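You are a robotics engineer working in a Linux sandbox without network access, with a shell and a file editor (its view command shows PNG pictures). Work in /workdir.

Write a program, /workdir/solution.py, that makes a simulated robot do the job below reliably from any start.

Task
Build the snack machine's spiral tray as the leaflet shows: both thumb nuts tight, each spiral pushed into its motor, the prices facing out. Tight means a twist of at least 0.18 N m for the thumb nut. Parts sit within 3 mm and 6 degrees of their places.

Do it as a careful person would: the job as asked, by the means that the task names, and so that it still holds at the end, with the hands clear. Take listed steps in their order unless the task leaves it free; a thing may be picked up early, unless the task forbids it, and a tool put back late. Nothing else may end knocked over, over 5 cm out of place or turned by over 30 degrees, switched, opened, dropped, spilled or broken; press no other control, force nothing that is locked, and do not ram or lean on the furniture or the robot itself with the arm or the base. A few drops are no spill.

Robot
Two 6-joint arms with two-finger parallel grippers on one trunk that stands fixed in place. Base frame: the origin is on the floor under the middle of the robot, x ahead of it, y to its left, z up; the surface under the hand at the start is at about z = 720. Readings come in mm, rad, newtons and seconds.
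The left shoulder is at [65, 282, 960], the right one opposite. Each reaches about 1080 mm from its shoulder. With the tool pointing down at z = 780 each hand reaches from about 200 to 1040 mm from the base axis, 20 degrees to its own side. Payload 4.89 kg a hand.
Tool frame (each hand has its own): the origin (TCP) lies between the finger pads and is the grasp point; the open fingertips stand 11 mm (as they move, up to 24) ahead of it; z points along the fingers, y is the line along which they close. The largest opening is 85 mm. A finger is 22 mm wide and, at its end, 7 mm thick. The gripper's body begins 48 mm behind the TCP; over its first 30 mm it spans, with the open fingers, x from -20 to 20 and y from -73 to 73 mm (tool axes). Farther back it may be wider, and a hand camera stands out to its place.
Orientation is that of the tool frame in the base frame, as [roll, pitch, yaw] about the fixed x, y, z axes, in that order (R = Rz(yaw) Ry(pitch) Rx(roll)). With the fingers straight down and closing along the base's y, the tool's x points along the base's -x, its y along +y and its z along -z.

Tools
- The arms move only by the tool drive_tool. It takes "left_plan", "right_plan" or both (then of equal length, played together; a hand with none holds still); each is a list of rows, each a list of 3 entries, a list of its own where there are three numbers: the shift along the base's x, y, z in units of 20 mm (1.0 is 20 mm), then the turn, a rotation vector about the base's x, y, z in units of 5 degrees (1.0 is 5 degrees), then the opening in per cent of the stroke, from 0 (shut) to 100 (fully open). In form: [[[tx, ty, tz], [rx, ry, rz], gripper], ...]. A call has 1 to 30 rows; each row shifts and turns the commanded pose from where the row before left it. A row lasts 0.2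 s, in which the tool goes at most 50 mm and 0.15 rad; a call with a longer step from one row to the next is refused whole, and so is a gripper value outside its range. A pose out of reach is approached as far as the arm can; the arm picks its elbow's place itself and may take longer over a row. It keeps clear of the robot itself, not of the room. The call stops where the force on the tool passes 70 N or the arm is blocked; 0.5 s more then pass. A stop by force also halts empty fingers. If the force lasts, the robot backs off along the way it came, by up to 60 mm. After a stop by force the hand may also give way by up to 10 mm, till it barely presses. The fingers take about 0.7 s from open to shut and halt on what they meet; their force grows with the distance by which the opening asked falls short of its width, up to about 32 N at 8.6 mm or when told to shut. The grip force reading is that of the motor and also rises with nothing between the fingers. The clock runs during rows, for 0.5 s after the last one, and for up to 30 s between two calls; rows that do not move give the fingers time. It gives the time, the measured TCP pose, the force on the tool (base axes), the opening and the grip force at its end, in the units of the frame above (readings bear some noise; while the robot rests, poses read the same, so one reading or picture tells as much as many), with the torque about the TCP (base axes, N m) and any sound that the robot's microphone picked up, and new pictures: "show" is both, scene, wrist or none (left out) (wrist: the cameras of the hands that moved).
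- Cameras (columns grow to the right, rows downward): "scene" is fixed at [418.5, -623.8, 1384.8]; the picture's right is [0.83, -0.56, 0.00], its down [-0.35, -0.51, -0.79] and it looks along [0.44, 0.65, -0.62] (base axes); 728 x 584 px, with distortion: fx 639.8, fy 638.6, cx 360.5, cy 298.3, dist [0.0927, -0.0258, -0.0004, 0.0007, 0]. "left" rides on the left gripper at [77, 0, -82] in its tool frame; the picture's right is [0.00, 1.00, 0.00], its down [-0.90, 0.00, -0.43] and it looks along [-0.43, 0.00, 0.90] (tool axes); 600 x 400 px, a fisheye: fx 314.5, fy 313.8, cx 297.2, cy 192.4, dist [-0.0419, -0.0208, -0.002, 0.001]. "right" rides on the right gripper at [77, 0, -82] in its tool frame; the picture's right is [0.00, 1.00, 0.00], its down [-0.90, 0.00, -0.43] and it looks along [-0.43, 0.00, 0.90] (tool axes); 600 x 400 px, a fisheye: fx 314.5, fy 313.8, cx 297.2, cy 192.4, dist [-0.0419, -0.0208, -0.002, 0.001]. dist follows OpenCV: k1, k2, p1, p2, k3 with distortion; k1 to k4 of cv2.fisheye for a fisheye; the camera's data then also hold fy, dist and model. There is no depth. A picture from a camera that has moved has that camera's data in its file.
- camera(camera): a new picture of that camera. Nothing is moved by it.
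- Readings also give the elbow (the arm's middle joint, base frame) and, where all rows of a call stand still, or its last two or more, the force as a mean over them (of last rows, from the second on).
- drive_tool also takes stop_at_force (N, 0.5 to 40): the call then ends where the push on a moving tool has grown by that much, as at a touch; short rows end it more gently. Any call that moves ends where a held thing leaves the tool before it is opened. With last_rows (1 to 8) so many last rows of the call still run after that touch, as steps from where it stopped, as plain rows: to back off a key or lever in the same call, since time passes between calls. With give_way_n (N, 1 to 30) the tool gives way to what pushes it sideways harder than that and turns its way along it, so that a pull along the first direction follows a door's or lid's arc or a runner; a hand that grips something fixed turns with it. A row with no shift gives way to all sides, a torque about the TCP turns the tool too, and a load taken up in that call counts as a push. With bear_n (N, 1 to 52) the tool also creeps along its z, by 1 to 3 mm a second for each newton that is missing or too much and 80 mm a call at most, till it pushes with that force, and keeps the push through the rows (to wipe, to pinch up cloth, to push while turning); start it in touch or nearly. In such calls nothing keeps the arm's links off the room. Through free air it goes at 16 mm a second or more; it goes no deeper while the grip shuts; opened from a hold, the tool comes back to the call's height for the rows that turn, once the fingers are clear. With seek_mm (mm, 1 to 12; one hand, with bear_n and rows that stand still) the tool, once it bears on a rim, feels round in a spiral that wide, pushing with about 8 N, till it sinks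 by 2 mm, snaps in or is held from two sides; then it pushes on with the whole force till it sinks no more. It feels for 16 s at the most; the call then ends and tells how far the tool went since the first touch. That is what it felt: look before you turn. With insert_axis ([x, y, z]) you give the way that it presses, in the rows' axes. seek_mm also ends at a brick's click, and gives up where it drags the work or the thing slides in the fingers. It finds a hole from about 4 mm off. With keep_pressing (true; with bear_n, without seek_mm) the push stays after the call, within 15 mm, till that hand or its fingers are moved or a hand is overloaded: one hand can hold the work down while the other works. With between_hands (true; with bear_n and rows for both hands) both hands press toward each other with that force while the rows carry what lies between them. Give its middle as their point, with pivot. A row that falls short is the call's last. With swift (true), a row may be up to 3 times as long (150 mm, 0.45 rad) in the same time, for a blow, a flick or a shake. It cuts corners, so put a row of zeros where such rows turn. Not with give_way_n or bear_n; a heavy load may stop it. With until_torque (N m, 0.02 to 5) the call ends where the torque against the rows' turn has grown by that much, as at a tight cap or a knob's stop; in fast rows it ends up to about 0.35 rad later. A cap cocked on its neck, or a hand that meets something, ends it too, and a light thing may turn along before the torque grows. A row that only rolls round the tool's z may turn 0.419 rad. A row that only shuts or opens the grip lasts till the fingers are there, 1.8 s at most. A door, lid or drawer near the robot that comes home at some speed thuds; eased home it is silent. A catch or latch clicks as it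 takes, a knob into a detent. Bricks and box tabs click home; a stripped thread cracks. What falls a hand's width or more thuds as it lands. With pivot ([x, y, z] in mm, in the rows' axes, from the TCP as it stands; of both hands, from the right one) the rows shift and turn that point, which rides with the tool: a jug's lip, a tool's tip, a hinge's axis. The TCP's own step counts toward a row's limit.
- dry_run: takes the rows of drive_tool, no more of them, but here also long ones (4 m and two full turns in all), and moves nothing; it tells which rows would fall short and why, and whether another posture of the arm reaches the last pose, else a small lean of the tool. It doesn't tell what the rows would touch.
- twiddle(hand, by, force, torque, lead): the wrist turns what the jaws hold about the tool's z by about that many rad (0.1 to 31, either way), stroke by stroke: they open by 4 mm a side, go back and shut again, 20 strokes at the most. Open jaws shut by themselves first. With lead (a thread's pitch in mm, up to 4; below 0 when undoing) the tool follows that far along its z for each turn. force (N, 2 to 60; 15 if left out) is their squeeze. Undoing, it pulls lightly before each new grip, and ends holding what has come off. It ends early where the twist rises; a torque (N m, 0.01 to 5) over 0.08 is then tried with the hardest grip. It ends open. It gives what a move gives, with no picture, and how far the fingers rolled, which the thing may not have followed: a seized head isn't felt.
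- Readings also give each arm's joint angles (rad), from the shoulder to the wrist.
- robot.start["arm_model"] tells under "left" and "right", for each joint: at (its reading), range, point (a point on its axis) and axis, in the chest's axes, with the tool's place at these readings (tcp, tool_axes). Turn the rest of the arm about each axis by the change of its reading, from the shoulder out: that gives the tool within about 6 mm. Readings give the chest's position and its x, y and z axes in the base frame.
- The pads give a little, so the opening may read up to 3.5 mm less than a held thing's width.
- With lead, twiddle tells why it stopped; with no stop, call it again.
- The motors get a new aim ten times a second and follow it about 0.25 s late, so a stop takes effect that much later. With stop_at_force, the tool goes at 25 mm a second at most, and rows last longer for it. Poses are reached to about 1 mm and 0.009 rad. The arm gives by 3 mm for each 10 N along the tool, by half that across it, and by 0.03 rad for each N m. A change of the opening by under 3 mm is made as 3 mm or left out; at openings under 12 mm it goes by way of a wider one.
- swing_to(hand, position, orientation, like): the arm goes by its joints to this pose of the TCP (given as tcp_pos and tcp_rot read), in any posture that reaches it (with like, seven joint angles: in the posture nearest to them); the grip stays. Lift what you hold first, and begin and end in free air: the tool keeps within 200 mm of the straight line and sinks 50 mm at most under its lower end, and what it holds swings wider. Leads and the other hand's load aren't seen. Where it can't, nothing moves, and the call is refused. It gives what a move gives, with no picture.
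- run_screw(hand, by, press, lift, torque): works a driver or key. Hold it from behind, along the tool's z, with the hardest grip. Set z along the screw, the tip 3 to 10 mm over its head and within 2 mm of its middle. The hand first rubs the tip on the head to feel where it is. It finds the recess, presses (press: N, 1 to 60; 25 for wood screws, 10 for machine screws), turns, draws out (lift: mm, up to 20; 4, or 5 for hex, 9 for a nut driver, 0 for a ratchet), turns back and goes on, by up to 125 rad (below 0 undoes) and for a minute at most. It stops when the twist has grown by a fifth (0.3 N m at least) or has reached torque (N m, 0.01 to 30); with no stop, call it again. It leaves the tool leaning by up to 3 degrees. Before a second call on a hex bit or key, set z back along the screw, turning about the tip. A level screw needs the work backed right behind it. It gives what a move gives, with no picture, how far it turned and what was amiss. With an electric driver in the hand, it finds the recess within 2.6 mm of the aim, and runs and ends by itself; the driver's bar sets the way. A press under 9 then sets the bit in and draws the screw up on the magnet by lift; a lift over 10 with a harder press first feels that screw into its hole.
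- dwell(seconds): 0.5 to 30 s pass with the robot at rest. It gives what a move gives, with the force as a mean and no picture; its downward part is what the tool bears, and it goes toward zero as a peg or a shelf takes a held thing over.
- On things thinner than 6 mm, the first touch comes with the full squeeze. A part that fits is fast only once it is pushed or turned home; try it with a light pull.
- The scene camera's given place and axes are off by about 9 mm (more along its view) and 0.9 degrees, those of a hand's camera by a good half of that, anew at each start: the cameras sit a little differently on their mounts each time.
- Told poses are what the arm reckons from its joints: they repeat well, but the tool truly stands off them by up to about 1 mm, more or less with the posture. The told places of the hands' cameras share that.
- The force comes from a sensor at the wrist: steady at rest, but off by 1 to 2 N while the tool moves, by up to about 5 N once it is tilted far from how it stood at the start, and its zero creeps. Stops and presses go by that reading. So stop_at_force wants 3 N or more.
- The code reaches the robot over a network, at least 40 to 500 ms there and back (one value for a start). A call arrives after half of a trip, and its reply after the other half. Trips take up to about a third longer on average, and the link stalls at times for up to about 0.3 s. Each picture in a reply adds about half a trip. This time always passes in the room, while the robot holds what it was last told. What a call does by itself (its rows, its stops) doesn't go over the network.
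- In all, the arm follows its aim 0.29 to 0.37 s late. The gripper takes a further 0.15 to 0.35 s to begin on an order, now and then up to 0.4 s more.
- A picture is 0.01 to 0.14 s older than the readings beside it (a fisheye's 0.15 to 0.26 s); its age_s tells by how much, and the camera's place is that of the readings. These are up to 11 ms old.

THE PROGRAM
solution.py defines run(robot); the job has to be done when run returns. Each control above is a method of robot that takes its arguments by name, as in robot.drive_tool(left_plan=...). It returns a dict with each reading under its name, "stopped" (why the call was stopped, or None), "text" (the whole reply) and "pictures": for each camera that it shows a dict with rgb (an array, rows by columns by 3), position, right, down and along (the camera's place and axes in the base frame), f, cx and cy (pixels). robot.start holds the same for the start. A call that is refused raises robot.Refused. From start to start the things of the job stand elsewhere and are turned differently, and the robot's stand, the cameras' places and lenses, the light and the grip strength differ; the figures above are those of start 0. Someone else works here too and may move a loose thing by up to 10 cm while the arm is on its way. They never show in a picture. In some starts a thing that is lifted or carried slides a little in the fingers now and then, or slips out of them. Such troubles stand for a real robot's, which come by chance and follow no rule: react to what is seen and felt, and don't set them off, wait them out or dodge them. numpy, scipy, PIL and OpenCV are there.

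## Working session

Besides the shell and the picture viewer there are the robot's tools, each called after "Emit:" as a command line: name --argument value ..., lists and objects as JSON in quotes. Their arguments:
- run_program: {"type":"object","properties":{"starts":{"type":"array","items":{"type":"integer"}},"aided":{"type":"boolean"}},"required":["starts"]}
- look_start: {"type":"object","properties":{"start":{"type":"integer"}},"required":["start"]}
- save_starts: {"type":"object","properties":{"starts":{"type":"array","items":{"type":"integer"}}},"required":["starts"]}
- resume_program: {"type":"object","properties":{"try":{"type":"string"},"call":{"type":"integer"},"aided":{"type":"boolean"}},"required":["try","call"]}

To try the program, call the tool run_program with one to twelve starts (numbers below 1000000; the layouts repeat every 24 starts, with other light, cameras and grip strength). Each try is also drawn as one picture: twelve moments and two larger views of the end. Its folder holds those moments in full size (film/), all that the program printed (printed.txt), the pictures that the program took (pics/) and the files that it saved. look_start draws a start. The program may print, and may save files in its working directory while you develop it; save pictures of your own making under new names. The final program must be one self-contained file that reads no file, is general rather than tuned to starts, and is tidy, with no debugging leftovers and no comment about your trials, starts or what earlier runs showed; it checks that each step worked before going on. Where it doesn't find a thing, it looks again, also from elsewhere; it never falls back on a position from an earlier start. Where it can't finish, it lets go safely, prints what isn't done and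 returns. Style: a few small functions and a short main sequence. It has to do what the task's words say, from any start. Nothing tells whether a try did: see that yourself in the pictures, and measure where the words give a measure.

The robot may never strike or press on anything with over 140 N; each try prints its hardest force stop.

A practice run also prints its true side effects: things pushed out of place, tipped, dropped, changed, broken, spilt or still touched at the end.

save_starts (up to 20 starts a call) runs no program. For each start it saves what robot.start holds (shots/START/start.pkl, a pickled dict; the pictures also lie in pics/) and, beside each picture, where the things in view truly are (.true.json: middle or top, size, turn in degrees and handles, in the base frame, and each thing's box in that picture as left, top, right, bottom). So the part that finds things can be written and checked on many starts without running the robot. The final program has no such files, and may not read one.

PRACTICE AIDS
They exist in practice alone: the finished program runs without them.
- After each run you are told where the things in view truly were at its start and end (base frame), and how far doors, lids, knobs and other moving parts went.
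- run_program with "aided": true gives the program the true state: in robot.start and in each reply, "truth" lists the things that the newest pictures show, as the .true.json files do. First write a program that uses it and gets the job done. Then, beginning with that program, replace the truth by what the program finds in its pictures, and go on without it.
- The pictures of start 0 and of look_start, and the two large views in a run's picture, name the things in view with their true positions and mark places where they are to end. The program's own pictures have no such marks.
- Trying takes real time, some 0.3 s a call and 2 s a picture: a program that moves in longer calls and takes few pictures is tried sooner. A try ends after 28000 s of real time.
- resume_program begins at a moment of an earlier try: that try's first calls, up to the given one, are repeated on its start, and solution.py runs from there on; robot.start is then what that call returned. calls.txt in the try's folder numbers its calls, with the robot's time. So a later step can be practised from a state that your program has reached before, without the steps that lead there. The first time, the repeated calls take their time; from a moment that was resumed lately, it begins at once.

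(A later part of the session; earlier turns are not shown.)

View /tmp/s.png

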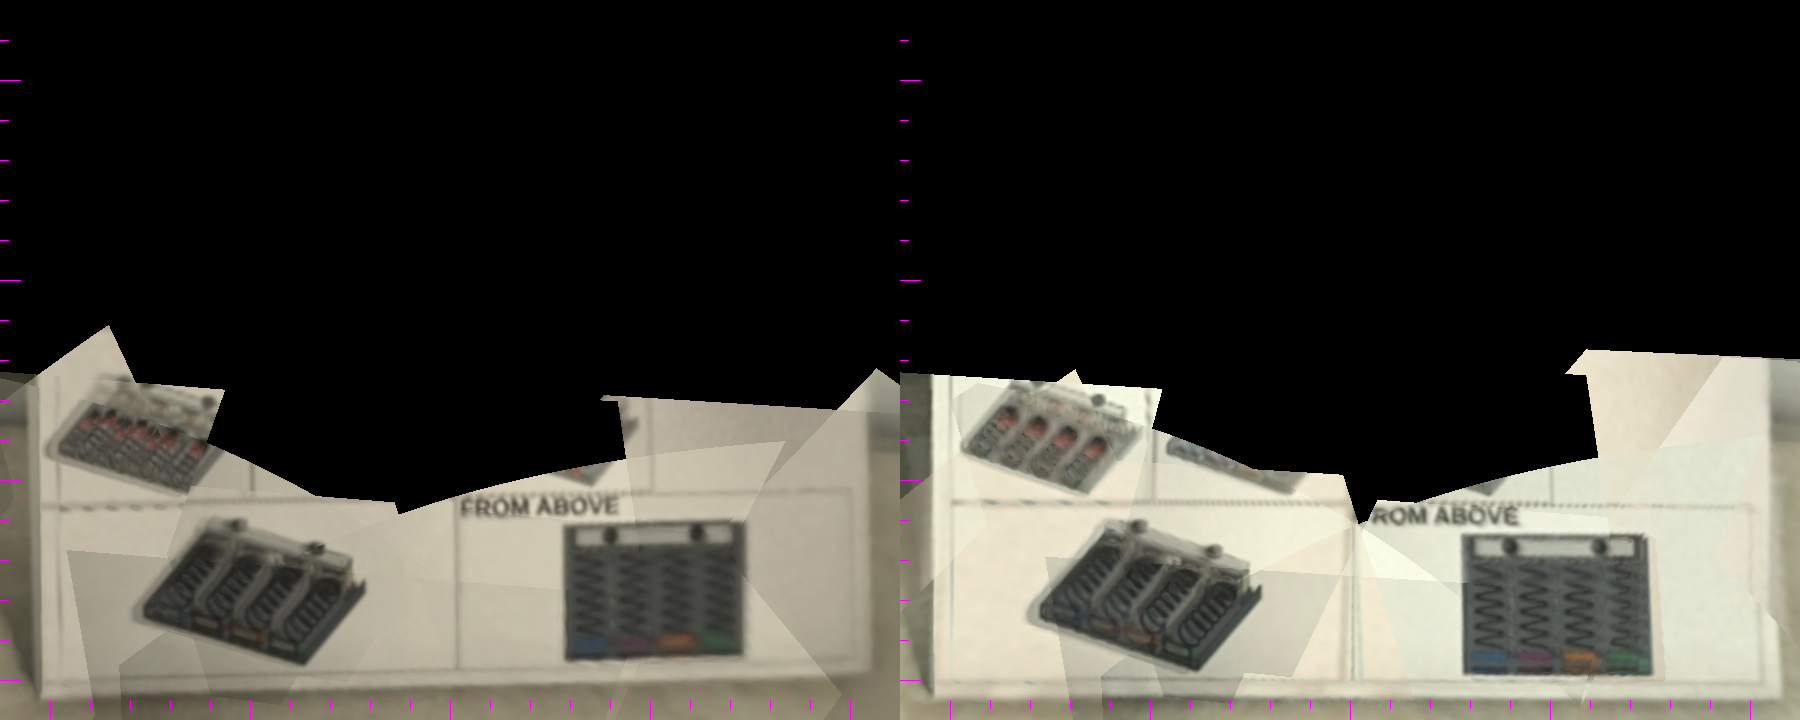

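```bash
cd /workdir && ls -la . dev runs | head -100
```

```text
.:
total 36
drwxr-xr-x  7 agent agent 4096 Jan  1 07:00 .
drwxr-xr-x 22 root  root  4096 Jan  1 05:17 ..
drwxr-xr-x  2 agent agent 4096 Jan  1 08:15 dev
drwxr-xr-x  2 agent agent 4096 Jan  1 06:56 pics
drwxr-xr-x 25 agent agent 4096 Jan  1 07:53 runs
drwxr-xr-x 26 agent agent 4096 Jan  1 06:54 shots
-rw-r--r--  1 agent agent 4899 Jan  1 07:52 solution.py
drwxr-xr-x  3 agent agent 4096 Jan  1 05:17 start0

dev:
total 180
drwxr-xr-x 2 agent agent  4096 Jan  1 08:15 .
drwxr-xr-x 7 agent agent  4096 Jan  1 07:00 ..
-rw-r--r-- 1 agent agent  1424 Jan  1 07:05 ba.py
-rw-r--r-- 1 agent agent  1680 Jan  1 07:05 cam.py
-rw-r--r-- 1 agent agent   176 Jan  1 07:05 corr0.npy
-rw-r--r-- 1 agent agent   176 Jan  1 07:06 corr1.npy
-rw-r--r-- 1 agent agent   176 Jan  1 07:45 corr2.npy
-rwxr-xr-x 1 agent agent    62 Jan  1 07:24 exp.sh
-rw-r--r-- 1 agent agent  3519 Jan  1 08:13 found0.pkl
-rw-r--r-- 1 agent agent  3519 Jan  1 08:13 found1.pkl
-rw-r--r-- 1 agent agent  3519 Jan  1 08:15 found10.pkl
-rw-r--r-- 1 agent agent  3519 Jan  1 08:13 found11.pkl
-rw-r--r-- 1 agent agent  3519 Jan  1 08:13 found13.pkl
-rw-r--r-- 1 agent agent  3519 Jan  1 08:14 found14.pkl
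-rw-r--r-- 1 agent agent  3519 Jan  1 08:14 found16.pkl
-rw-r--r-- 1 agent agent  3519 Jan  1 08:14 found19.pkl
-rw-r--r-- 1 agent agent  3519 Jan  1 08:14 found2.pkl
-rw-r--r-- 1 agent agent  3519 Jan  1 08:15 found22.pkl
-rw-r--r-- 1 agent agent  3519 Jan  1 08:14 found3.pkl
-rw-r--r-- 1 agent agent  3519 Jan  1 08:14 found4.pkl
-rw-r--r-- 1 agent agent  3519 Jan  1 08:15 found9.pkl
-rw-r--r-- 1 agent agent  3827 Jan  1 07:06 geo.py
-rw-r--r-- 1 agent agent  3700 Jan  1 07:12 geo2.py
-rw-r--r-- 1 agent agent  2146 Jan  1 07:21 geo3.py
-rw-r--r-- 1 agent agent  4463 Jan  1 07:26 lib0.py
-rw-r--r-- 1 agent agent   541 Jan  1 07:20 look1.py
-rw-r--r-- 1 agent agent  8661 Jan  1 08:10 mounts.pkl
-rw-r--r-- 1 agent agent  1645 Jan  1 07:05 o1.py
-rw-r--r-- 1 agent agent 12798 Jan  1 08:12 p1_shapes.py
-rw-r--r-- 1 agent agent 14104 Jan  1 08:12 p2_vision.py
-rw-r--r-- 1 agent agent   721 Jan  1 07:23 sheet.py
-rw-r--r-- 1 agent agent   641 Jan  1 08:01 t_cal.py
-rw-r--r-- 1 agent agent   972 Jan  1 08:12 t_det.py
-rw-r--r-- 1 agent agent  2396 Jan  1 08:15 tv.py

runs:
total 100
drwxr-xr-x 25 agent agent 4096 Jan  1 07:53 .
drwxr-xr-x  7 agent agent 4096 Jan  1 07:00 ..
drwxr-xr-x  4 agent agent 4096 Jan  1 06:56 003_start0
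drwxr-xr-x  4 agent agent 4096 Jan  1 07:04 004_start0
drwxr-xr-x  4 agent agent 4096 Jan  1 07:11 005_start0
drwxr-xr-x  4 agent agent 4096 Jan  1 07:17 006_start0
drwxr-xr-x  4 agent agent 4096 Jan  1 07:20 007_start1
drwxr-xr-x  4 agent agent 4096 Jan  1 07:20 007_start10
drwxr-xr-x  4 agent agent 4096 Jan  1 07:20 007_start11
drwxr-xr-x  4 agent agent 4096 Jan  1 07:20 007_start13
drwxr-xr-x  4 agent agent 4096 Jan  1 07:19 007_start14
drwxr-xr-x  4 agent agent 4096 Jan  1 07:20 007_start16
drwxr-xr-x  4 agent agent 4096 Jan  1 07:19 007_start19
drwxr-xr-x  4 agent agent 4096 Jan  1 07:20 007_start2
drwxr-xr-x  4 agent agent 4096 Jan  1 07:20 007_start22
drwxr-xr-x  4 agent agent 4096 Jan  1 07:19 007_start3
drwxr-xr-x  4 agent agent 4096 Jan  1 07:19 007_start4
drwxr-xr-x  4 agent agent 4096 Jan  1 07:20 007_start9
drwxr-xr-x  4 agent agent 4096 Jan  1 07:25 008_start0
drwxr-xr-x  4 agent agent 4096 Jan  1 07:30 009_start0
drwxr-xr-x  4 agent agent 4096 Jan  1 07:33 010_start0
drwxr-xr-x  4 agent agent 4096 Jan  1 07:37 011_start0
drwxr-xr-x  4 agent agent 4096 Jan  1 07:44 012_start0
drwxr-xr-x  4 agent agent 4096 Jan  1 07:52 013_start0
drwxr-xr-x  4 agent agent 4096 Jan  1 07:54 014_start0
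```

```bash
cd /workdir && cat dev/p1_shapes.py
```

```text
"""Builds the snack machine's spiral tray with two arms and their hand cameras.

Lengths are in mm and poses are 4 x 4 matrices in the base frame. The tray's own frame has
its origin under the tray's middle, x toward the motors and y toward the blue lane. A part's
frame lies in its middle and has the tray's axes once the part is fitted.
"""
from dataclasses import dataclass, field
from itertools import product

import cv2
import numpy as np
from numpy.linalg import inv, norm
from scipy.optimize import least_squares
from scipy.spatial.transform import Rotation

# ---------------------------------------------------------------- geometry

TABLE = 720.0
X, Y, Z = AXES = np.eye(3)


def pose(at=(0, 0, 0), yaw=0.0, pitch=0.0, roll=0.0):
    """A pose from a place and three angles in degrees."""
    matrix = np.eye(4)
    matrix[:3, :3] = Rotation.from_euler('xyz', [roll, pitch, yaw], degrees=True).as_matrix()
    matrix[:3, 3] = at
    return matrix


def apply(frame, points):
    return np.asarray(points) @ frame[:3, :3].T + frame[:3, 3]


def nudged(frame, step, axes=AXES):
    """The frame shifted by step[:3] and turned about its origin by step[3:] (rad)."""
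    out = frame.copy()
    out[:3, 3] += axes @ step[:3]
    out[:3, :3] = Rotation.from_rotvec(axes @ step[3:]).as_matrix() @ frame[:3, :3]
    return out


def offset(start, end):
    """The step for which nudged(start, step) is end."""
    turn = Rotation.from_matrix(end[:3, :3] @ start[:3, :3].T).as_rotvec()
    return np.r_[end[:3, 3] - start[:3, 3], turn]


def raised(frame, height):
    return pose((0, 0, height)) @ frame


def unit(vectors):
    return vectors / (norm(vectors, axis=-1, keepdims=True) + 1e-9)


def box(x, y, z):
    """An axis-aligned box from its three ranges, as its low and high corner."""
    return np.sort(np.array([x, y, z], float)).T


def block(size, at=(0, 0, 0)):
    return np.array(at, float) + np.outer([-0.5, 0.5], size)


def corners(boxes):
    return np.array([corner for b in boxes for corner in product(*b.T)])


def skin(boxes, spacing=4.0):
    """Points spread over the faces of the boxes."""
    found = []
    for low, high in boxes:
        lines = [np.linspace(a, b, int((b - a) / spacing) + 2) for a, b in zip(low, high)]
        grid = np.stack(np.meshgrid(*lines), -1).reshape(-1, 3)
        found.append(grid[((grid == low) | (grid == high)).any(1)])
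    return np.vstack(found)


def distance(points, boxes):
    """How far the nearest of the points is from the boxes."""
    outside = np.maximum(boxes[:, :1] - points, points - boxes[:, 1:]).clip(0)
    return np.sqrt((outside ** 2).sum(-1).min(initial=np.inf))


def shaded(eye, points, boxes):
    """Which of the points the boxes hide from the eye."""
    rays = points - eye + 1e-6
    cuts = (boxes[:, :, None] - eye) / rays
    enter, leave = cuts.min(1).max(-1), cuts.max(1).min(-1)
    return ((enter < leave) & (leave > 0) & (enter < 1 - 2 / norm(rays, axis=1))).any(0)


# ---------------------------------------------------------------- what the things look like

def edge(points, tangents, face, side=None, sign=0, shift=0.0):
    """Edge samples: place, direction, the normals of the two faces that meet there, whether
    the face on the left is the lighter (1) or darker (-1) side, and a sideways shift."""
    vectors = [points, unit(tangents), face, face if side is None else side]
    columns = [np.broadcast_to(v, points.shape) for v in vectors]
    return np.column_stack(columns + [np.full(len(points), v) for v in (sign, shift)])


def line(start, end, face, side=None, sign=0, spacing=4.0):
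    start, end = np.array(start, float), np.array(end, float)
    count = max(3, int(norm(end - start) / spacing) - 1)
    share = np.arange(1, count + 1)[:, None] / (count + 1)
    return edge(start + share * (end - start), end - start, face, side, sign)


def oblong(middle, along, across, sign=0):
    """The outline of a rectangle with these sides that faces along x across."""
    ring = [middle + (a * along + b * across) / 2 for a, b in ((-1, -1), (1, -1), (1, 1), (-1, 1))]
    face = unit(np.cross(along, across))
    return np.vstack([line(ring[i - 1], ring[i], face, sign=sign) for i in range(4)])


def circle(middle, face, radius, sign=0, rim=False, count=16):
    """A circle on a face; a rim also shows from the side."""
    angle = np.linspace(0, 2 * np.pi, count, endpoint=False)[:, None]
    out = np.cos(angle) * Y + np.sin(angle) * np.cross(face, Y)
    return edge(middle + radius * out, np.cross(face, out), face, out if rim else None, sign)


def cuboid(size, spacing=4.0):
    half = np.diag(size) / 2
    return np.vstack([line(a * half[i - 1] + b * half[i - 2] - half[i],
                           a * half[i - 1] + b * half[i - 2] + half[i],
                           a * AXES[i - 1], b * AXES[i - 2], spacing=spacing)
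                      for i, a, b in product(range(3), (-1, 1), (-1, 1))])


def coil():
    """Both borders of the outer half of the spiral's wire."""
    x = np.arange(-70, 64, 1.3)
    angle = 2 * np.pi * x / 24.3
    out = np.column_stack([0 * x, np.cos(angle), np.sin(angle)])
    points = 23 * out + np.outer(x, X)
    return np.vstack([edge(points, np.gradient(points, axis=0), out, shift=s) for s in (-1.3, 1.3)])


def patch(middle, along, across, count=4):
    """Colour samples over a rectangle: place and normal."""
    share = np.linspace(-0.5, 0.5, count)
    face = unit(np.cross(along, across))
    return np.array([np.r_[middle + a * along + b * across, face] for a, b in product(share, share)])


def sides(size, faces):
    """Colour samples over those faces of a cuboid that are given by their normals."""
    return np.vstack([patch(face * size / 2, 0.7 * np.roll(face, 1) * size,
                            0.7 * np.roll(abs(face), 2) * size) for face in faces])


def dots(samples):
    return samples[:, [0, 1, 2, 6, 7, 8]]


UPRIGHT, ON_BACK, ON_SIDE = pose(), pose(pitch=90), pose(roll=90)
FLIPS = [pose(), pose(yaw=180), pose(roll=180), pose(pitch=180)]


@dataclass(eq=False)
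class Kind:
    name: str
    size: np.ndarray
    edges: np.ndarray
    paint: list                                           # (colour, samples) pairs
    rests: list                                           # the ways it can lie
    looks: list = field(default_factory=lambda: FLIPS)    # turns that keep its outline
    twins: list = field(default_factory=lambda: [UPRIGHT])  # turns that fit just as well
    boxes: np.ndarray = None
    rack: float = 0.0                                     # height of its foot in its rack
    holder: float = 0.0                                   # how high the rack hides it when upright
    sketch: tuple = None                                  # level and edges to search by, if not its top

    def __post_init__(self):
        self.boxes = np.array([block(self.size)] if self.boxes is None else self.boxes)
        self.skin = skin(self.boxes)

    def half_height(self, frame):
        return abs(frame[2, :3]) @ self.size / 2


LANES = {'blue': 112.5, 'purple': 37.5, 'orange': -37.5, 'green': -112.5}
CLIPS, STUDS = (75, 0, -75), (75, -75)
FLOOR = 6.0


def tray_kind():
    edges, paint = [], [('slate', patch(np.array([-10, 0, FLOOR]), 100 * X, 270 * Y, 8))]
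    boxes = [box((-116, 115), (-156, 156), (0, FLOOR))]

    def socket(x, y, top, length, width):
        middle = np.array([x, y, top])
        edges.append(oblong(middle, (length + 5.1) * X, (width + 5.1) * Y, 1))
        edges.append(oblong(middle, length * X, width * Y, -1))
        boxes.append(block((length + 5.1, width + 5.1, top), (x, y, top / 2)))

    for colour, y in LANES.items():
        socket(95, y, 19, 29.2, 47.2)
        socket(-108, y, 16, 6.2, 53.2)
        label = np.array([-84.7, y, FLOOR])
        edges.append(oblong(label, 12 * X, 56 * Y))
        paint.append((colour, patch(label, 8 * X, 52 * Y)))
    for y, (closed, opened) in product(CLIPS, ((63.1, 48.6), (-87.1, -72.6))):
        boxes.append(box((closed, opened), (y - 5.1, y + 5.1), (0, 23)))
        low, high = sorted((closed, opened))
        for side, sign in ((-5.1, 1), (-2.6, -1), (2.6, 1), (5.1, -1)):
            edges.append(line((low, y + side, 23), (high, y + side, 23), Z, sign=sign))
    for y in (-154.5, 154.5):
        boxes.append(block((231, 3, 28), (-0.5, y, 14)))
        edges += [line((-112, y - 1.5 * s, 28), (112, y - 1.5 * s, 28), Z, spacing=10) for s in (-1, 1)]
    for y in STUDS:
        boxes += [block((14, 14, 62), (95, y, 31)), block((6, 6, 86), (95, y, 43))]
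    return Kind('tray', np.array([231, 312, 0]), np.vstack(edges), paint, [UPRIGHT], [UPRIGHT],
                boxes=boxes, sketch=(FLOOR, np.vstack(edges)))


def leaflet_kind():
    up = np.array([0.574, 0, 0.819])
    face, foot = np.cross(up, Y), 3 * Z
    edges = [line(foot + 210 * Y, foot - 210 * Y, face, spacing=8)]
    edges += [line(foot + y * Y, foot + y * Y + 200 * up, face, spacing=10) for y in (-210, 210)]
    boxes = [block((18, 420, 20), foot + s * up + 8 * X) for s in range(8, 350, 20)]
    return Kind('leaflet', np.array([250, 420, 0]), np.vstack(edges),
                [('pale', patch(foot + 6 * up, 4 * up, 400 * Y, 8))], [UPRIGHT], [UPRIGHT],
                boxes=boxes, sketch=(3, edges[0]))


def motor_kind():
    size, socket = np.array([28, 46, 56]), np.array([-14, 0, -2])
    edges = [cuboid(size - 0.6), circle(socket, -X, 11, -1), circle(socket, -X, 5.4, count=8),
             oblong(np.array([-14, 0, 19.2]), 8.5 * Z, 33 * Y, -1)]
    edges += [circle(np.array([14, y, z]), X, 4.3, -1, count=8) for y in (-14.5, 14.5) for z in (-1, 21.5)]
    paint = [('pale', np.vstack([sides(size, [Y, -Y, Z, -Z]), patch(-8 * Z + 14 * X, 12 * Y, 30 * Z)])),
             ('red', dots(circle(socket, -X, 8.2)))]
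    return Kind('motor', size, np.vstack(edges), paint, [UPRIGHT, ON_BACK, ON_SIDE])


def bar_kind():
    size = np.array([30, 270, 12])
    holes = [circle(y * Y + 5.5 * face, face, 3.7) for y in STUDS for face in (Z, -Z)]
    return Kind('bar', size, np.vstack([cuboid(size - Z, 7)] + holes), [('steel', sides(size, [Z, -Z]))],
                [UPRIGHT, ON_BACK], [UPRIGHT], FLIPS)


def nut_kind():
    edges = [circle(7.5 * Z, Z, 13.8, rim=True, count=32), circle(7.5 * Z, Z, 3.2, count=10),
             circle(-2.5 * Z, -Z, 13.8, rim=True, count=32)]
    paint = np.vstack([dots(circle(z * Z, np.sign(z) * Z, r)) for z, r in ((7.5, 6), (7.5, 11), (-2.5, 11))])
    return Kind('nut', np.array([28, 28, 15]), np.vstack(edges), [('black', paint)], [UPRIGHT],
                [UPRIGHT, FLIPS[2]])


def spiral_kind():
    hub = [circle(76 * X, X, 24, rim=True, count=40), circle(70 * X, -X, 24, rim=True, count=40)]
    paint = np.vstack([patch(76 * X, 30 * Y, 24 * Z), patch(70 * X, 24 * Z, 30 * Y),
                       patch(73 * X + 0 * Z, 3 * X, 40 * Y)])
    wires = np.vstack([line((x, -20, 0), (x, 20, 0), Z, spacing=8) for x in range(-70, 66, 4)])
    return Kind('spiral', np.array([152, 50, 50]), np.vstack([coil()] + hub), [('black', paint)], [UPRIGHT],
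                [pose(roll=a) for a in range(0, 360, 60)], rack=6,
                boxes=[block((152, 50, 22)), block((152, 38, 38)), block((152, 22, 50))], sketch=(0, wires))


def divider_kind():
    size = np.array([144, 4, 52])
    return Kind('divider', size, cuboid(size, 6), [('steel', sides(size, [Y, -Y, Z, -Z]))],
                [UPRIGHT, ON_SIDE], [UPRIGHT], FLIPS, rack=8, holder=27)


def tag_kind(colour):
    size, label = np.array([5, 52, 32]), np.array([-2.5, 0, 5])
    paint = [(colour, sides(size, [X, Y, -Y, Z, -Z])), ('pale', patch(label, 12 * Z, 40 * Y))]
    return Kind(colour + ' tag', size, np.vstack([cuboid(size), oblong(label, 18 * Z, 44 * Y, 1)]), paint,
                [UPRIGHT, ON_BACK], rack=8, holder=19)


TRAY, LEAFLET, MOTOR, BAR = tray_kind(), leaflet_kind(), motor_kind(), bar_kind()
NUT, SPIRAL, DIVIDER = nut_kind(), spiral_kind(), divider_kind()
TAGS = {colour: tag_kind(colour) for colour in LANES}


@dataclass(eq=False)
class Thing:
    kind: Kind
    pose: np.ndarray


def fingertip(gap):
    """How far the fingertips stand ahead of the TCP."""
    return np.sqrt(57 ** 2 - (gap / 2 - 6.3) ** 2) - 33


def hand_boxes(gap):
    """The gripper with its camera, in the tool frame. The two pads come first."""
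    tip, half = fingertip(gap), gap / 2
    finger = [(11, (half, half + 7), (tip - 37, tip)), (11, (half + 7, half + 13), (tip - 45, tip - 7)),
              (14, (half, half + 33), (tip - 65, tip - 42)), (19, (10, 75), (-100, tip - 65))]
    return np.array([box((-x, x), side * np.array(y), z) for x, y, z in finger for side in (1, -1)] + [
        box((-20, 20), (-30, 30), (-100, -48)), box((-56, 40), (-40, 40), (-200, -86)),
        box((40, 100), (-20, 20), (-120, -80))])
```

```bash
cd /workdir && cat dev/p2_vision.py
```

```text
# ---------------------------------------------------------------- seeing

# Log of red over green, of blue over green and of green, against the table top: middle, spread.
COLOURS = {'pale': ((0, 0.03, 0.05), (0.08, 0.08, 0.5)), 'steel': ((-0.04, 0.11, 0.05), (0.06, 0.06, 0.7)),
           'slate': ((-0.09, 0.15, -0.3), (0.06, 0.07, 0.4)), 'black': ((0.03, 0.03, -1.35), (0.3, 0.35, 0.35)),
           'wood': ((0.27, -0.7, -0.4), (0.1, 0.25, 0.6)), 'red': ((0.6, -0.05, -0.9), (0.3, 0.15, 0.5)),
           'blue': ((-0.45, 0.47, -0.6), (0.3, 0.2, 0.5)), 'purple': ((0.5, 0.48, -0.85), (0.2, 0.2, 0.5)),
           'orange': ((0.48, -0.55, -0.3), (0.09, 0.3, 0.5)), 'green': ((-0.58, -0.2, -0.25), (0.25, 0.15, 0.5))}


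def likeness(shades, colour):
    middle, spread = np.float32(COLOURS[colour])
    return np.exp(-0.5 * (((shades - middle) / spread) ** 2).sum(-1))


def sample(image, pixels):
    pixels = np.float32(pixels)
    return cv2.remap(image, pixels[..., 0], pixels[..., 1], cv2.INTER_CUBIC, borderMode=cv2.BORDER_REPLICATE)


class Shot:
    """A picture of a hand camera. The mount is the camera's true pose in its told frame."""

    def __init__(self, picture, tool, gap, mount):
        self.told = pose(picture['position'])
        self.told[:3, :3] = Rotation.from_matrix(np.array([picture[k] for k in ('right', 'down', 'along')]).T).as_matrix()
        self.camera, self.tool, self.fingers = self.told @ mount, tool, hand_boxes(gap)[:9] + [[-1], [1]]
        self.focal, self.centre = np.array([picture['f'], picture['fy']]), np.array([picture['cx'], picture['cy']])
        self.lens = np.r_[picture['dist'][::-1], 1]
        self.rgb = cv2.GaussianBlur(np.float32(picture['rgb']), (0, 0), 0.6)
        red, green, blue = np.log(self.rgb + 10).transpose(2, 0, 1)
        shades = np.dstack([red - green, blue - green, green])
        top = (blue - red > -0.5) & (blue - green < -0.03) & (abs(red - green) < 0.25) & (green > 4.4)
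        self.shades = shades - np.median(shades[top] if top.any() else shades[200], axis=0)

    def project(self, points):
        local = (points - self.camera[:3, 3]) @ self.camera[:3, :3]
        radius = norm(local[..., :2], axis=-1, keepdims=True) + 1e-9
        angle = np.arctan2(radius, local[..., 2:]).clip(0, 1.3)
        return local[..., :2] / radius * angle * np.polyval(self.lens, angle ** 2) * self.focal + self.centre

    def sees(self, points, things=()):
        """Which points are in the picture and hidden neither by the fingers nor by the things."""
        eye, pixels = self.camera[:3, 3], self.project(points)
        seen = ((pixels > 3) & (pixels < np.array(self.rgb.shape[1::-1]) - 4)).all(1)
        seen &= norm((pixels - self.centre) / self.focal, axis=1) < 0.93
        for frame, boxes in [(self.tool, self.fingers)] + [(t.pose, t.kind.boxes) for t in things]:
            back = inv(frame)
            seen[seen] = ~shaded(apply(back, eye), apply(back, points[seen]), boxes)
        return seen

    def shows(self, thing, places, normals, others):
        """Which samples on the thing are in view: one of their faces must face the camera."""
        points = apply(thing.pose, places)
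        faces = normals.reshape(len(points), -1, 3) @ thing.pose[:3, :3].T
        shown = ((unit(self.camera[:3, 3] - points)[:, None] * faces).sum(2) > 0.15).any(1)
        if thing.kind.holder and abs(thing.pose[2, 2]) > 0.9:
            shown &= points[:, 2] > TABLE + thing.kind.holder
        shown[shown] = self.sees(points[shown], others)
        return shown, points[shown]


def edge_marks(shot, thing, others, slack):
    """Searches the picture across each visible edge sample of the thing.

    Returns how the samples move in the picture as the thing does, the offsets searched, the
    strength of an edge at each offset, and the pixels per mm.
    """
    shown, points = shot.shows(thing, thing.kind.edges[:, :3], thing.kind.edges[:, 6:12], others)
    if not shown.any():
        return None
    samples, turn, pixels = thing.kind.edges[shown], thing.pose[:3, :3].T, shot.project(points)
    flow = np.stack([shot.project(points + 0.1 * axis) - pixels for axis in AXES], 2) * 10
    along = unit(np.einsum('nij,nj->ni', flow, samples[:, 3:6] @ turn))
    left = along[:, ::-1] * [1, -1]
    scale = shot.focal[0] / norm(points - shot.camera[:3, 3], axis=1)
    pixels += left * (samples[:, 13] * scale)[:, None]
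    reach = np.ceil(2 * slack * scale.mean() + 3)
    steps = np.arange(-reach, reach + 0.1, 0.5)
    rows = pixels[:, None] + steps[:, None] * left[:, None]
    profile = sum(sample(shot.rgb, rows + k * along[:, None]) for k in (-1.5, 0, 1.5)) / 3
    slope = (profile[:, 2:] - profile[:, :-2]) / (profile[:, 1:-1].mean(2, keepdims=True) + 60)
    rise = norm(slope, axis=2) * (slope.sum(2) * samples[:, 12:13] >= 0)
    before, here, after = rise[:, :-2], rise[:, 1:-1], rise[:, 2:]
    strength = ((here > before) & (here >= after)) * here ** 2 / (here ** 2 + 0.03 ** 2)
    places = steps[2:-2] + (0.25 * (after - before) / (2 * here - before - after + 1e-9)).clip(-0.25, 0.25)
    push = np.einsum('ni,nij->nj', left, flow)
    return np.hstack([push, np.cross(points - thing.pose[:3, 3], push)]), places, strength, scale[:, None]


def fit(shots, thing, spread, others=(), slack=3.0, axes=AXES):
    """Lays the thing's edges on the pictures, starting up to slack mm off.

    The spread says how freely it may shift (mm) and turn (rad) along and about the axes.
    Returns the fitted thing and the share of its edges that the pictures bear out.
    """
    step, firmness, share = np.zeros(6), np.array(spread, float) ** -2, 0.0
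    for width in slack * np.array([1, 0.5, 0.2, 0]):
        here = Thing(thing.kind, nudged(thing.pose, step, axes))
        marks = [m for shot in shots if (m := edge_marks(shot, here, others, width)) is not None]
        if sum(len(m[0]) for m in marks) < 12:
            return thing, 0.0
        move = np.zeros(6)
        for _ in range(4):
            matrix, vector, found = np.diag(firmness), -firmness * step, []
            for motion, places, strength, scale in marks:
                motion = motion @ np.kron(np.eye(2), axes)
                miss = (places - (motion @ move)[:, None]) / np.hypot(width * scale, 0.8)
                weight = strength * np.exp(-0.5 * miss ** 2)
                mass = weight.sum(1) + 0.2
                matrix += motion.T * (weight.sum(1) / mass) @ motion
                vector += motion.T @ ((weight * places).sum(1) / mass)
                found.append(weight.max(1))
            move = np.linalg.solve(matrix, vector)
        step, share = step + move, np.concatenate(found).mean()
    return Thing(thing.kind, nudged(thing.pose, step, axes)), share


def paint_match(shots, thing, others=()):
    """How well the pictures show the thing's colours, from 0 to 1."""
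    scores, weights = [], []
    for colour, samples in thing.kind.paint:
        shown = [(shot, shot.shows(thing, samples[:, :3], samples[:, 3:], others)[1]) for shot in shots]
        shades = [sample(shot.shades, shot.project(seen)[None])[0] for shot, seen in shown if len(seen)]
        if shades:
            scores.append(likeness(np.vstack(shades), colour).mean())
            weights.append(min(sum(map(len, shades)), 16))
    return np.exp(np.average(np.log(np.add(scores, 0.02)), weights=weights)) if scores else 0.0


CELL = 1.5
WORK_AREA = box((490, 1160), (-620, 800), (0, 0))


class Overview:
    """The shots redrawn as plans of an area, each plan for things at one height."""

    def __init__(self, shots, area=WORK_AREA):
        self.shots, self.plans = shots, {}
        self.grid = np.stack(np.meshgrid(*[np.arange(*span, CELL) for span in area.T[:2]], [TABLE]), -1)[:, :, 0]

    def plan(self, height):
        """Edges (as complex numbers, with their direction doubled) and shades at that height."""
        if height not in self.plans:
            points, size = self.grid + height * Z, self.grid.shape[1::-1]
            layers, coarse = [], points[::4, ::4]
            for shot in self.shots:
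                rays = shot.camera[:3, 3] - coarse
                seen = shot.sees(coarse.reshape(-1, 3)).reshape(coarse.shape[:2])
                weight = cv2.resize(np.float32(seen * (200 * rays[..., 2] / (rays ** 2).sum(2)) ** 2), size)
                pixels = cv2.resize(np.float32(shot.project(points[::2, ::2])), None, fx=2, fy=2)
                pixels = cv2.warpAffine(pixels, np.array([[1, 0, -0.5], [0, 1, -0.5]]), size)
                tone = np.log(sample(shot.rgb, pixels).clip(0) + 60)
                slope = cv2.Sobel(tone, -1, 1, 0, scale=0.125) + 1j * cv2.Sobel(tone, -1, 0, 1, scale=0.125)
                edges = (slope ** 2).sum(2)
                layers.append((weight, edges / (abs(edges) + 0.03 ** 2), sample(shot.shades, pixels)))
            total = sum(layer[0] for layer in layers) + 0.02
            self.plans[height] = [(weight / total, edges, shades) for weight, edges, shades in layers]
        return self.plans[height]

    def colour(self, height, colour):
        return sum(weight * likeness(shades, colour) for weight, _, shades in self.plan(height))

    def proposals(self, kind, rest, count):
        """The likeliest poses for things of a kind that lie in that way."""
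        level, edges = kind.sketch or (kind.half_height(rest), kind.edges)
        middle = kind.half_height(rest) + kind.rack
        height, turn = round(middle + level), rest[:3, :3].T
        edges = np.hstack([edges[:, :3] @ turn, edges[:, 3:6] @ turn])
        edges = edges[(abs(edges[:, 2] - level) < 2.1) & (abs(edges[:, 5]) < 0.1)]
        edges = edges[::len(edges) // 50 + 1]
        tops = [(colour, samples[(samples[:, 3:] @ turn)[:, 2] > 0.5, :3] @ turn) for colour, samples in kind.paint]
        field = sum(weight * lines for weight, lines, _ in self.plan(height))
        images = [field.real, field.imag] + [self.colour(height, colour) for colour, _ in tops]
        radius = int(norm(kind.size) / 2 / CELL) + 10
        images = [np.pad(np.float32(image), radius) for image in images]
        stride = 1 + radius // 70
        grid, (rows, columns) = self.grid[::stride, ::stride] + middle * Z, field.shape
        best, yaws = np.full(grid.shape[:2], -9.0), np.zeros(grid.shape[:2])
        for yaw in np.arange(0, 360 if kind.sketch else 180, min(9, 150 * stride / radius)):
            spin, score = np.exp(1j * np.radians(yaw)), np.zeros(best.shape, np.float32)
            across = -((edges[:, 3] + 1j * edges[:, 4]) * spin) ** 2
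            terms = [(edges, across.real), (edges, across.imag)] + [(top, np.ones(len(top))) for _, top in tops]
            for image, (points, values) in zip(images, terms):
                for spot, value in zip((points[:, 0] + 1j * points[:, 1]) * spin / CELL, values):
                    row, column = radius + round(spot.imag), radius + round(spot.real)
                    score += np.float32(value / len(points)) * image[row:row + rows:stride, column:column + columns:stride]
            yaws[score > best], best = yaw, np.maximum(best, score)
        found = []
        for _ in range(count):
            cell = np.unravel_index(best.argmax(), best.shape)
            found.append(pose(grid[cell], yaws[cell]) @ rest)
            best[(abs(apply(inv(found[-1]), grid)) < 0.4 * kind.size + 6).all(2)] = -9
        return found


LYING = (8, 8, 4, 0.003, 0.003, 0.15)


def best_shots(shots, thing, others, count=5):
    """The shots that show the most of the thing, and largest."""
    def worth(shot):
        edges = thing.kind.edges[::3]
        shown, points = shot.shows(thing, edges[:, :3], edges[:, 6:12], others)
        return (norm(points - shot.camera[:3, 3], axis=1) ** -3).sum()
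    return sorted(shots, key=worth)[-count:]


def identify(shots, kind, guess, others=(), slack=4.0):
    """Fits a thing near the guess, every way round. Returns the best fit and its score."""
    spread = (8, 8, 4, 0.1, 0.1, 0.15) if kind is SPIRAL else LYING
    shots = best_shots(shots, Thing(kind, guess), others)
    fits = [fit(shots, Thing(kind, guess @ look), spread, others, slack) for look in kind.looks]
    return max(((thing, share * paint_match(shots, thing, others) ** 0.5) for thing, share in fits), key=lambda f: f[1])


def overlaps(one, other):
    return distance(apply(inv(other.pose) @ one.pose, one.kind.skin * 0.6), other.kind.boxes) == 0


def detect(overview, kind, count, others, rests):
    """Up to that many things of a kind, the surest first."""
    guesses = [guess for rest in rests for guess in overview.proposals(kind, rest, 2 * count + 3)]
    found = []
    for thing, score in sorted((identify(overview.shots, kind, g, others) for g in guesses), key=lambda f: -f[1]):
        thing.score = score
        if not any(overlaps(thing, other) for other in found + list(others)):
            found.append(thing)
    return found


def calibrate(shots, tray):
    """The camera's mount from several shots of the tray, and the tray's pose."""
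    points, guess = TRAY.edges[::5, :3], np.zeros(9)

    def split(values):
        return nudged(UPRIGHT, values[:6] * [1, 1, 1, 0.005, 0.005, 0.005]), nudged(
            tray.pose, np.r_[values[6:8], TABLE - tray.pose[2, 3], 0, 0, 0.005 * values[8]])

    def misses(values):
        mount, frame = split(values)
        for shot in shots:
            shot.camera = shot.told @ mount
        return np.concatenate([(shot.project(apply(frame, seen)) - pixels).ravel()
                               for shot, seen, pixels in sights] + [0.1 * values[:6]])

    for slack, lean in ((9, 0.001), (4, 0.002), (2, 0.01)):
        sights = []
        for shot in shots:
            seen, share = fit([shot], Thing(TRAY, split(guess)[1]), (10, 10, 10, lean, lean, 0.03), slack=slack)
            shown = points[shot.sees(apply(seen.pose, points))]
            sights.append((shot, shown, shot.project(apply(seen.pose, shown))))
        guess = least_squares(misses, guess, loss='cauchy').x
        residual = misses(guess)
    return *split(guess), np.median(abs(residual))
```

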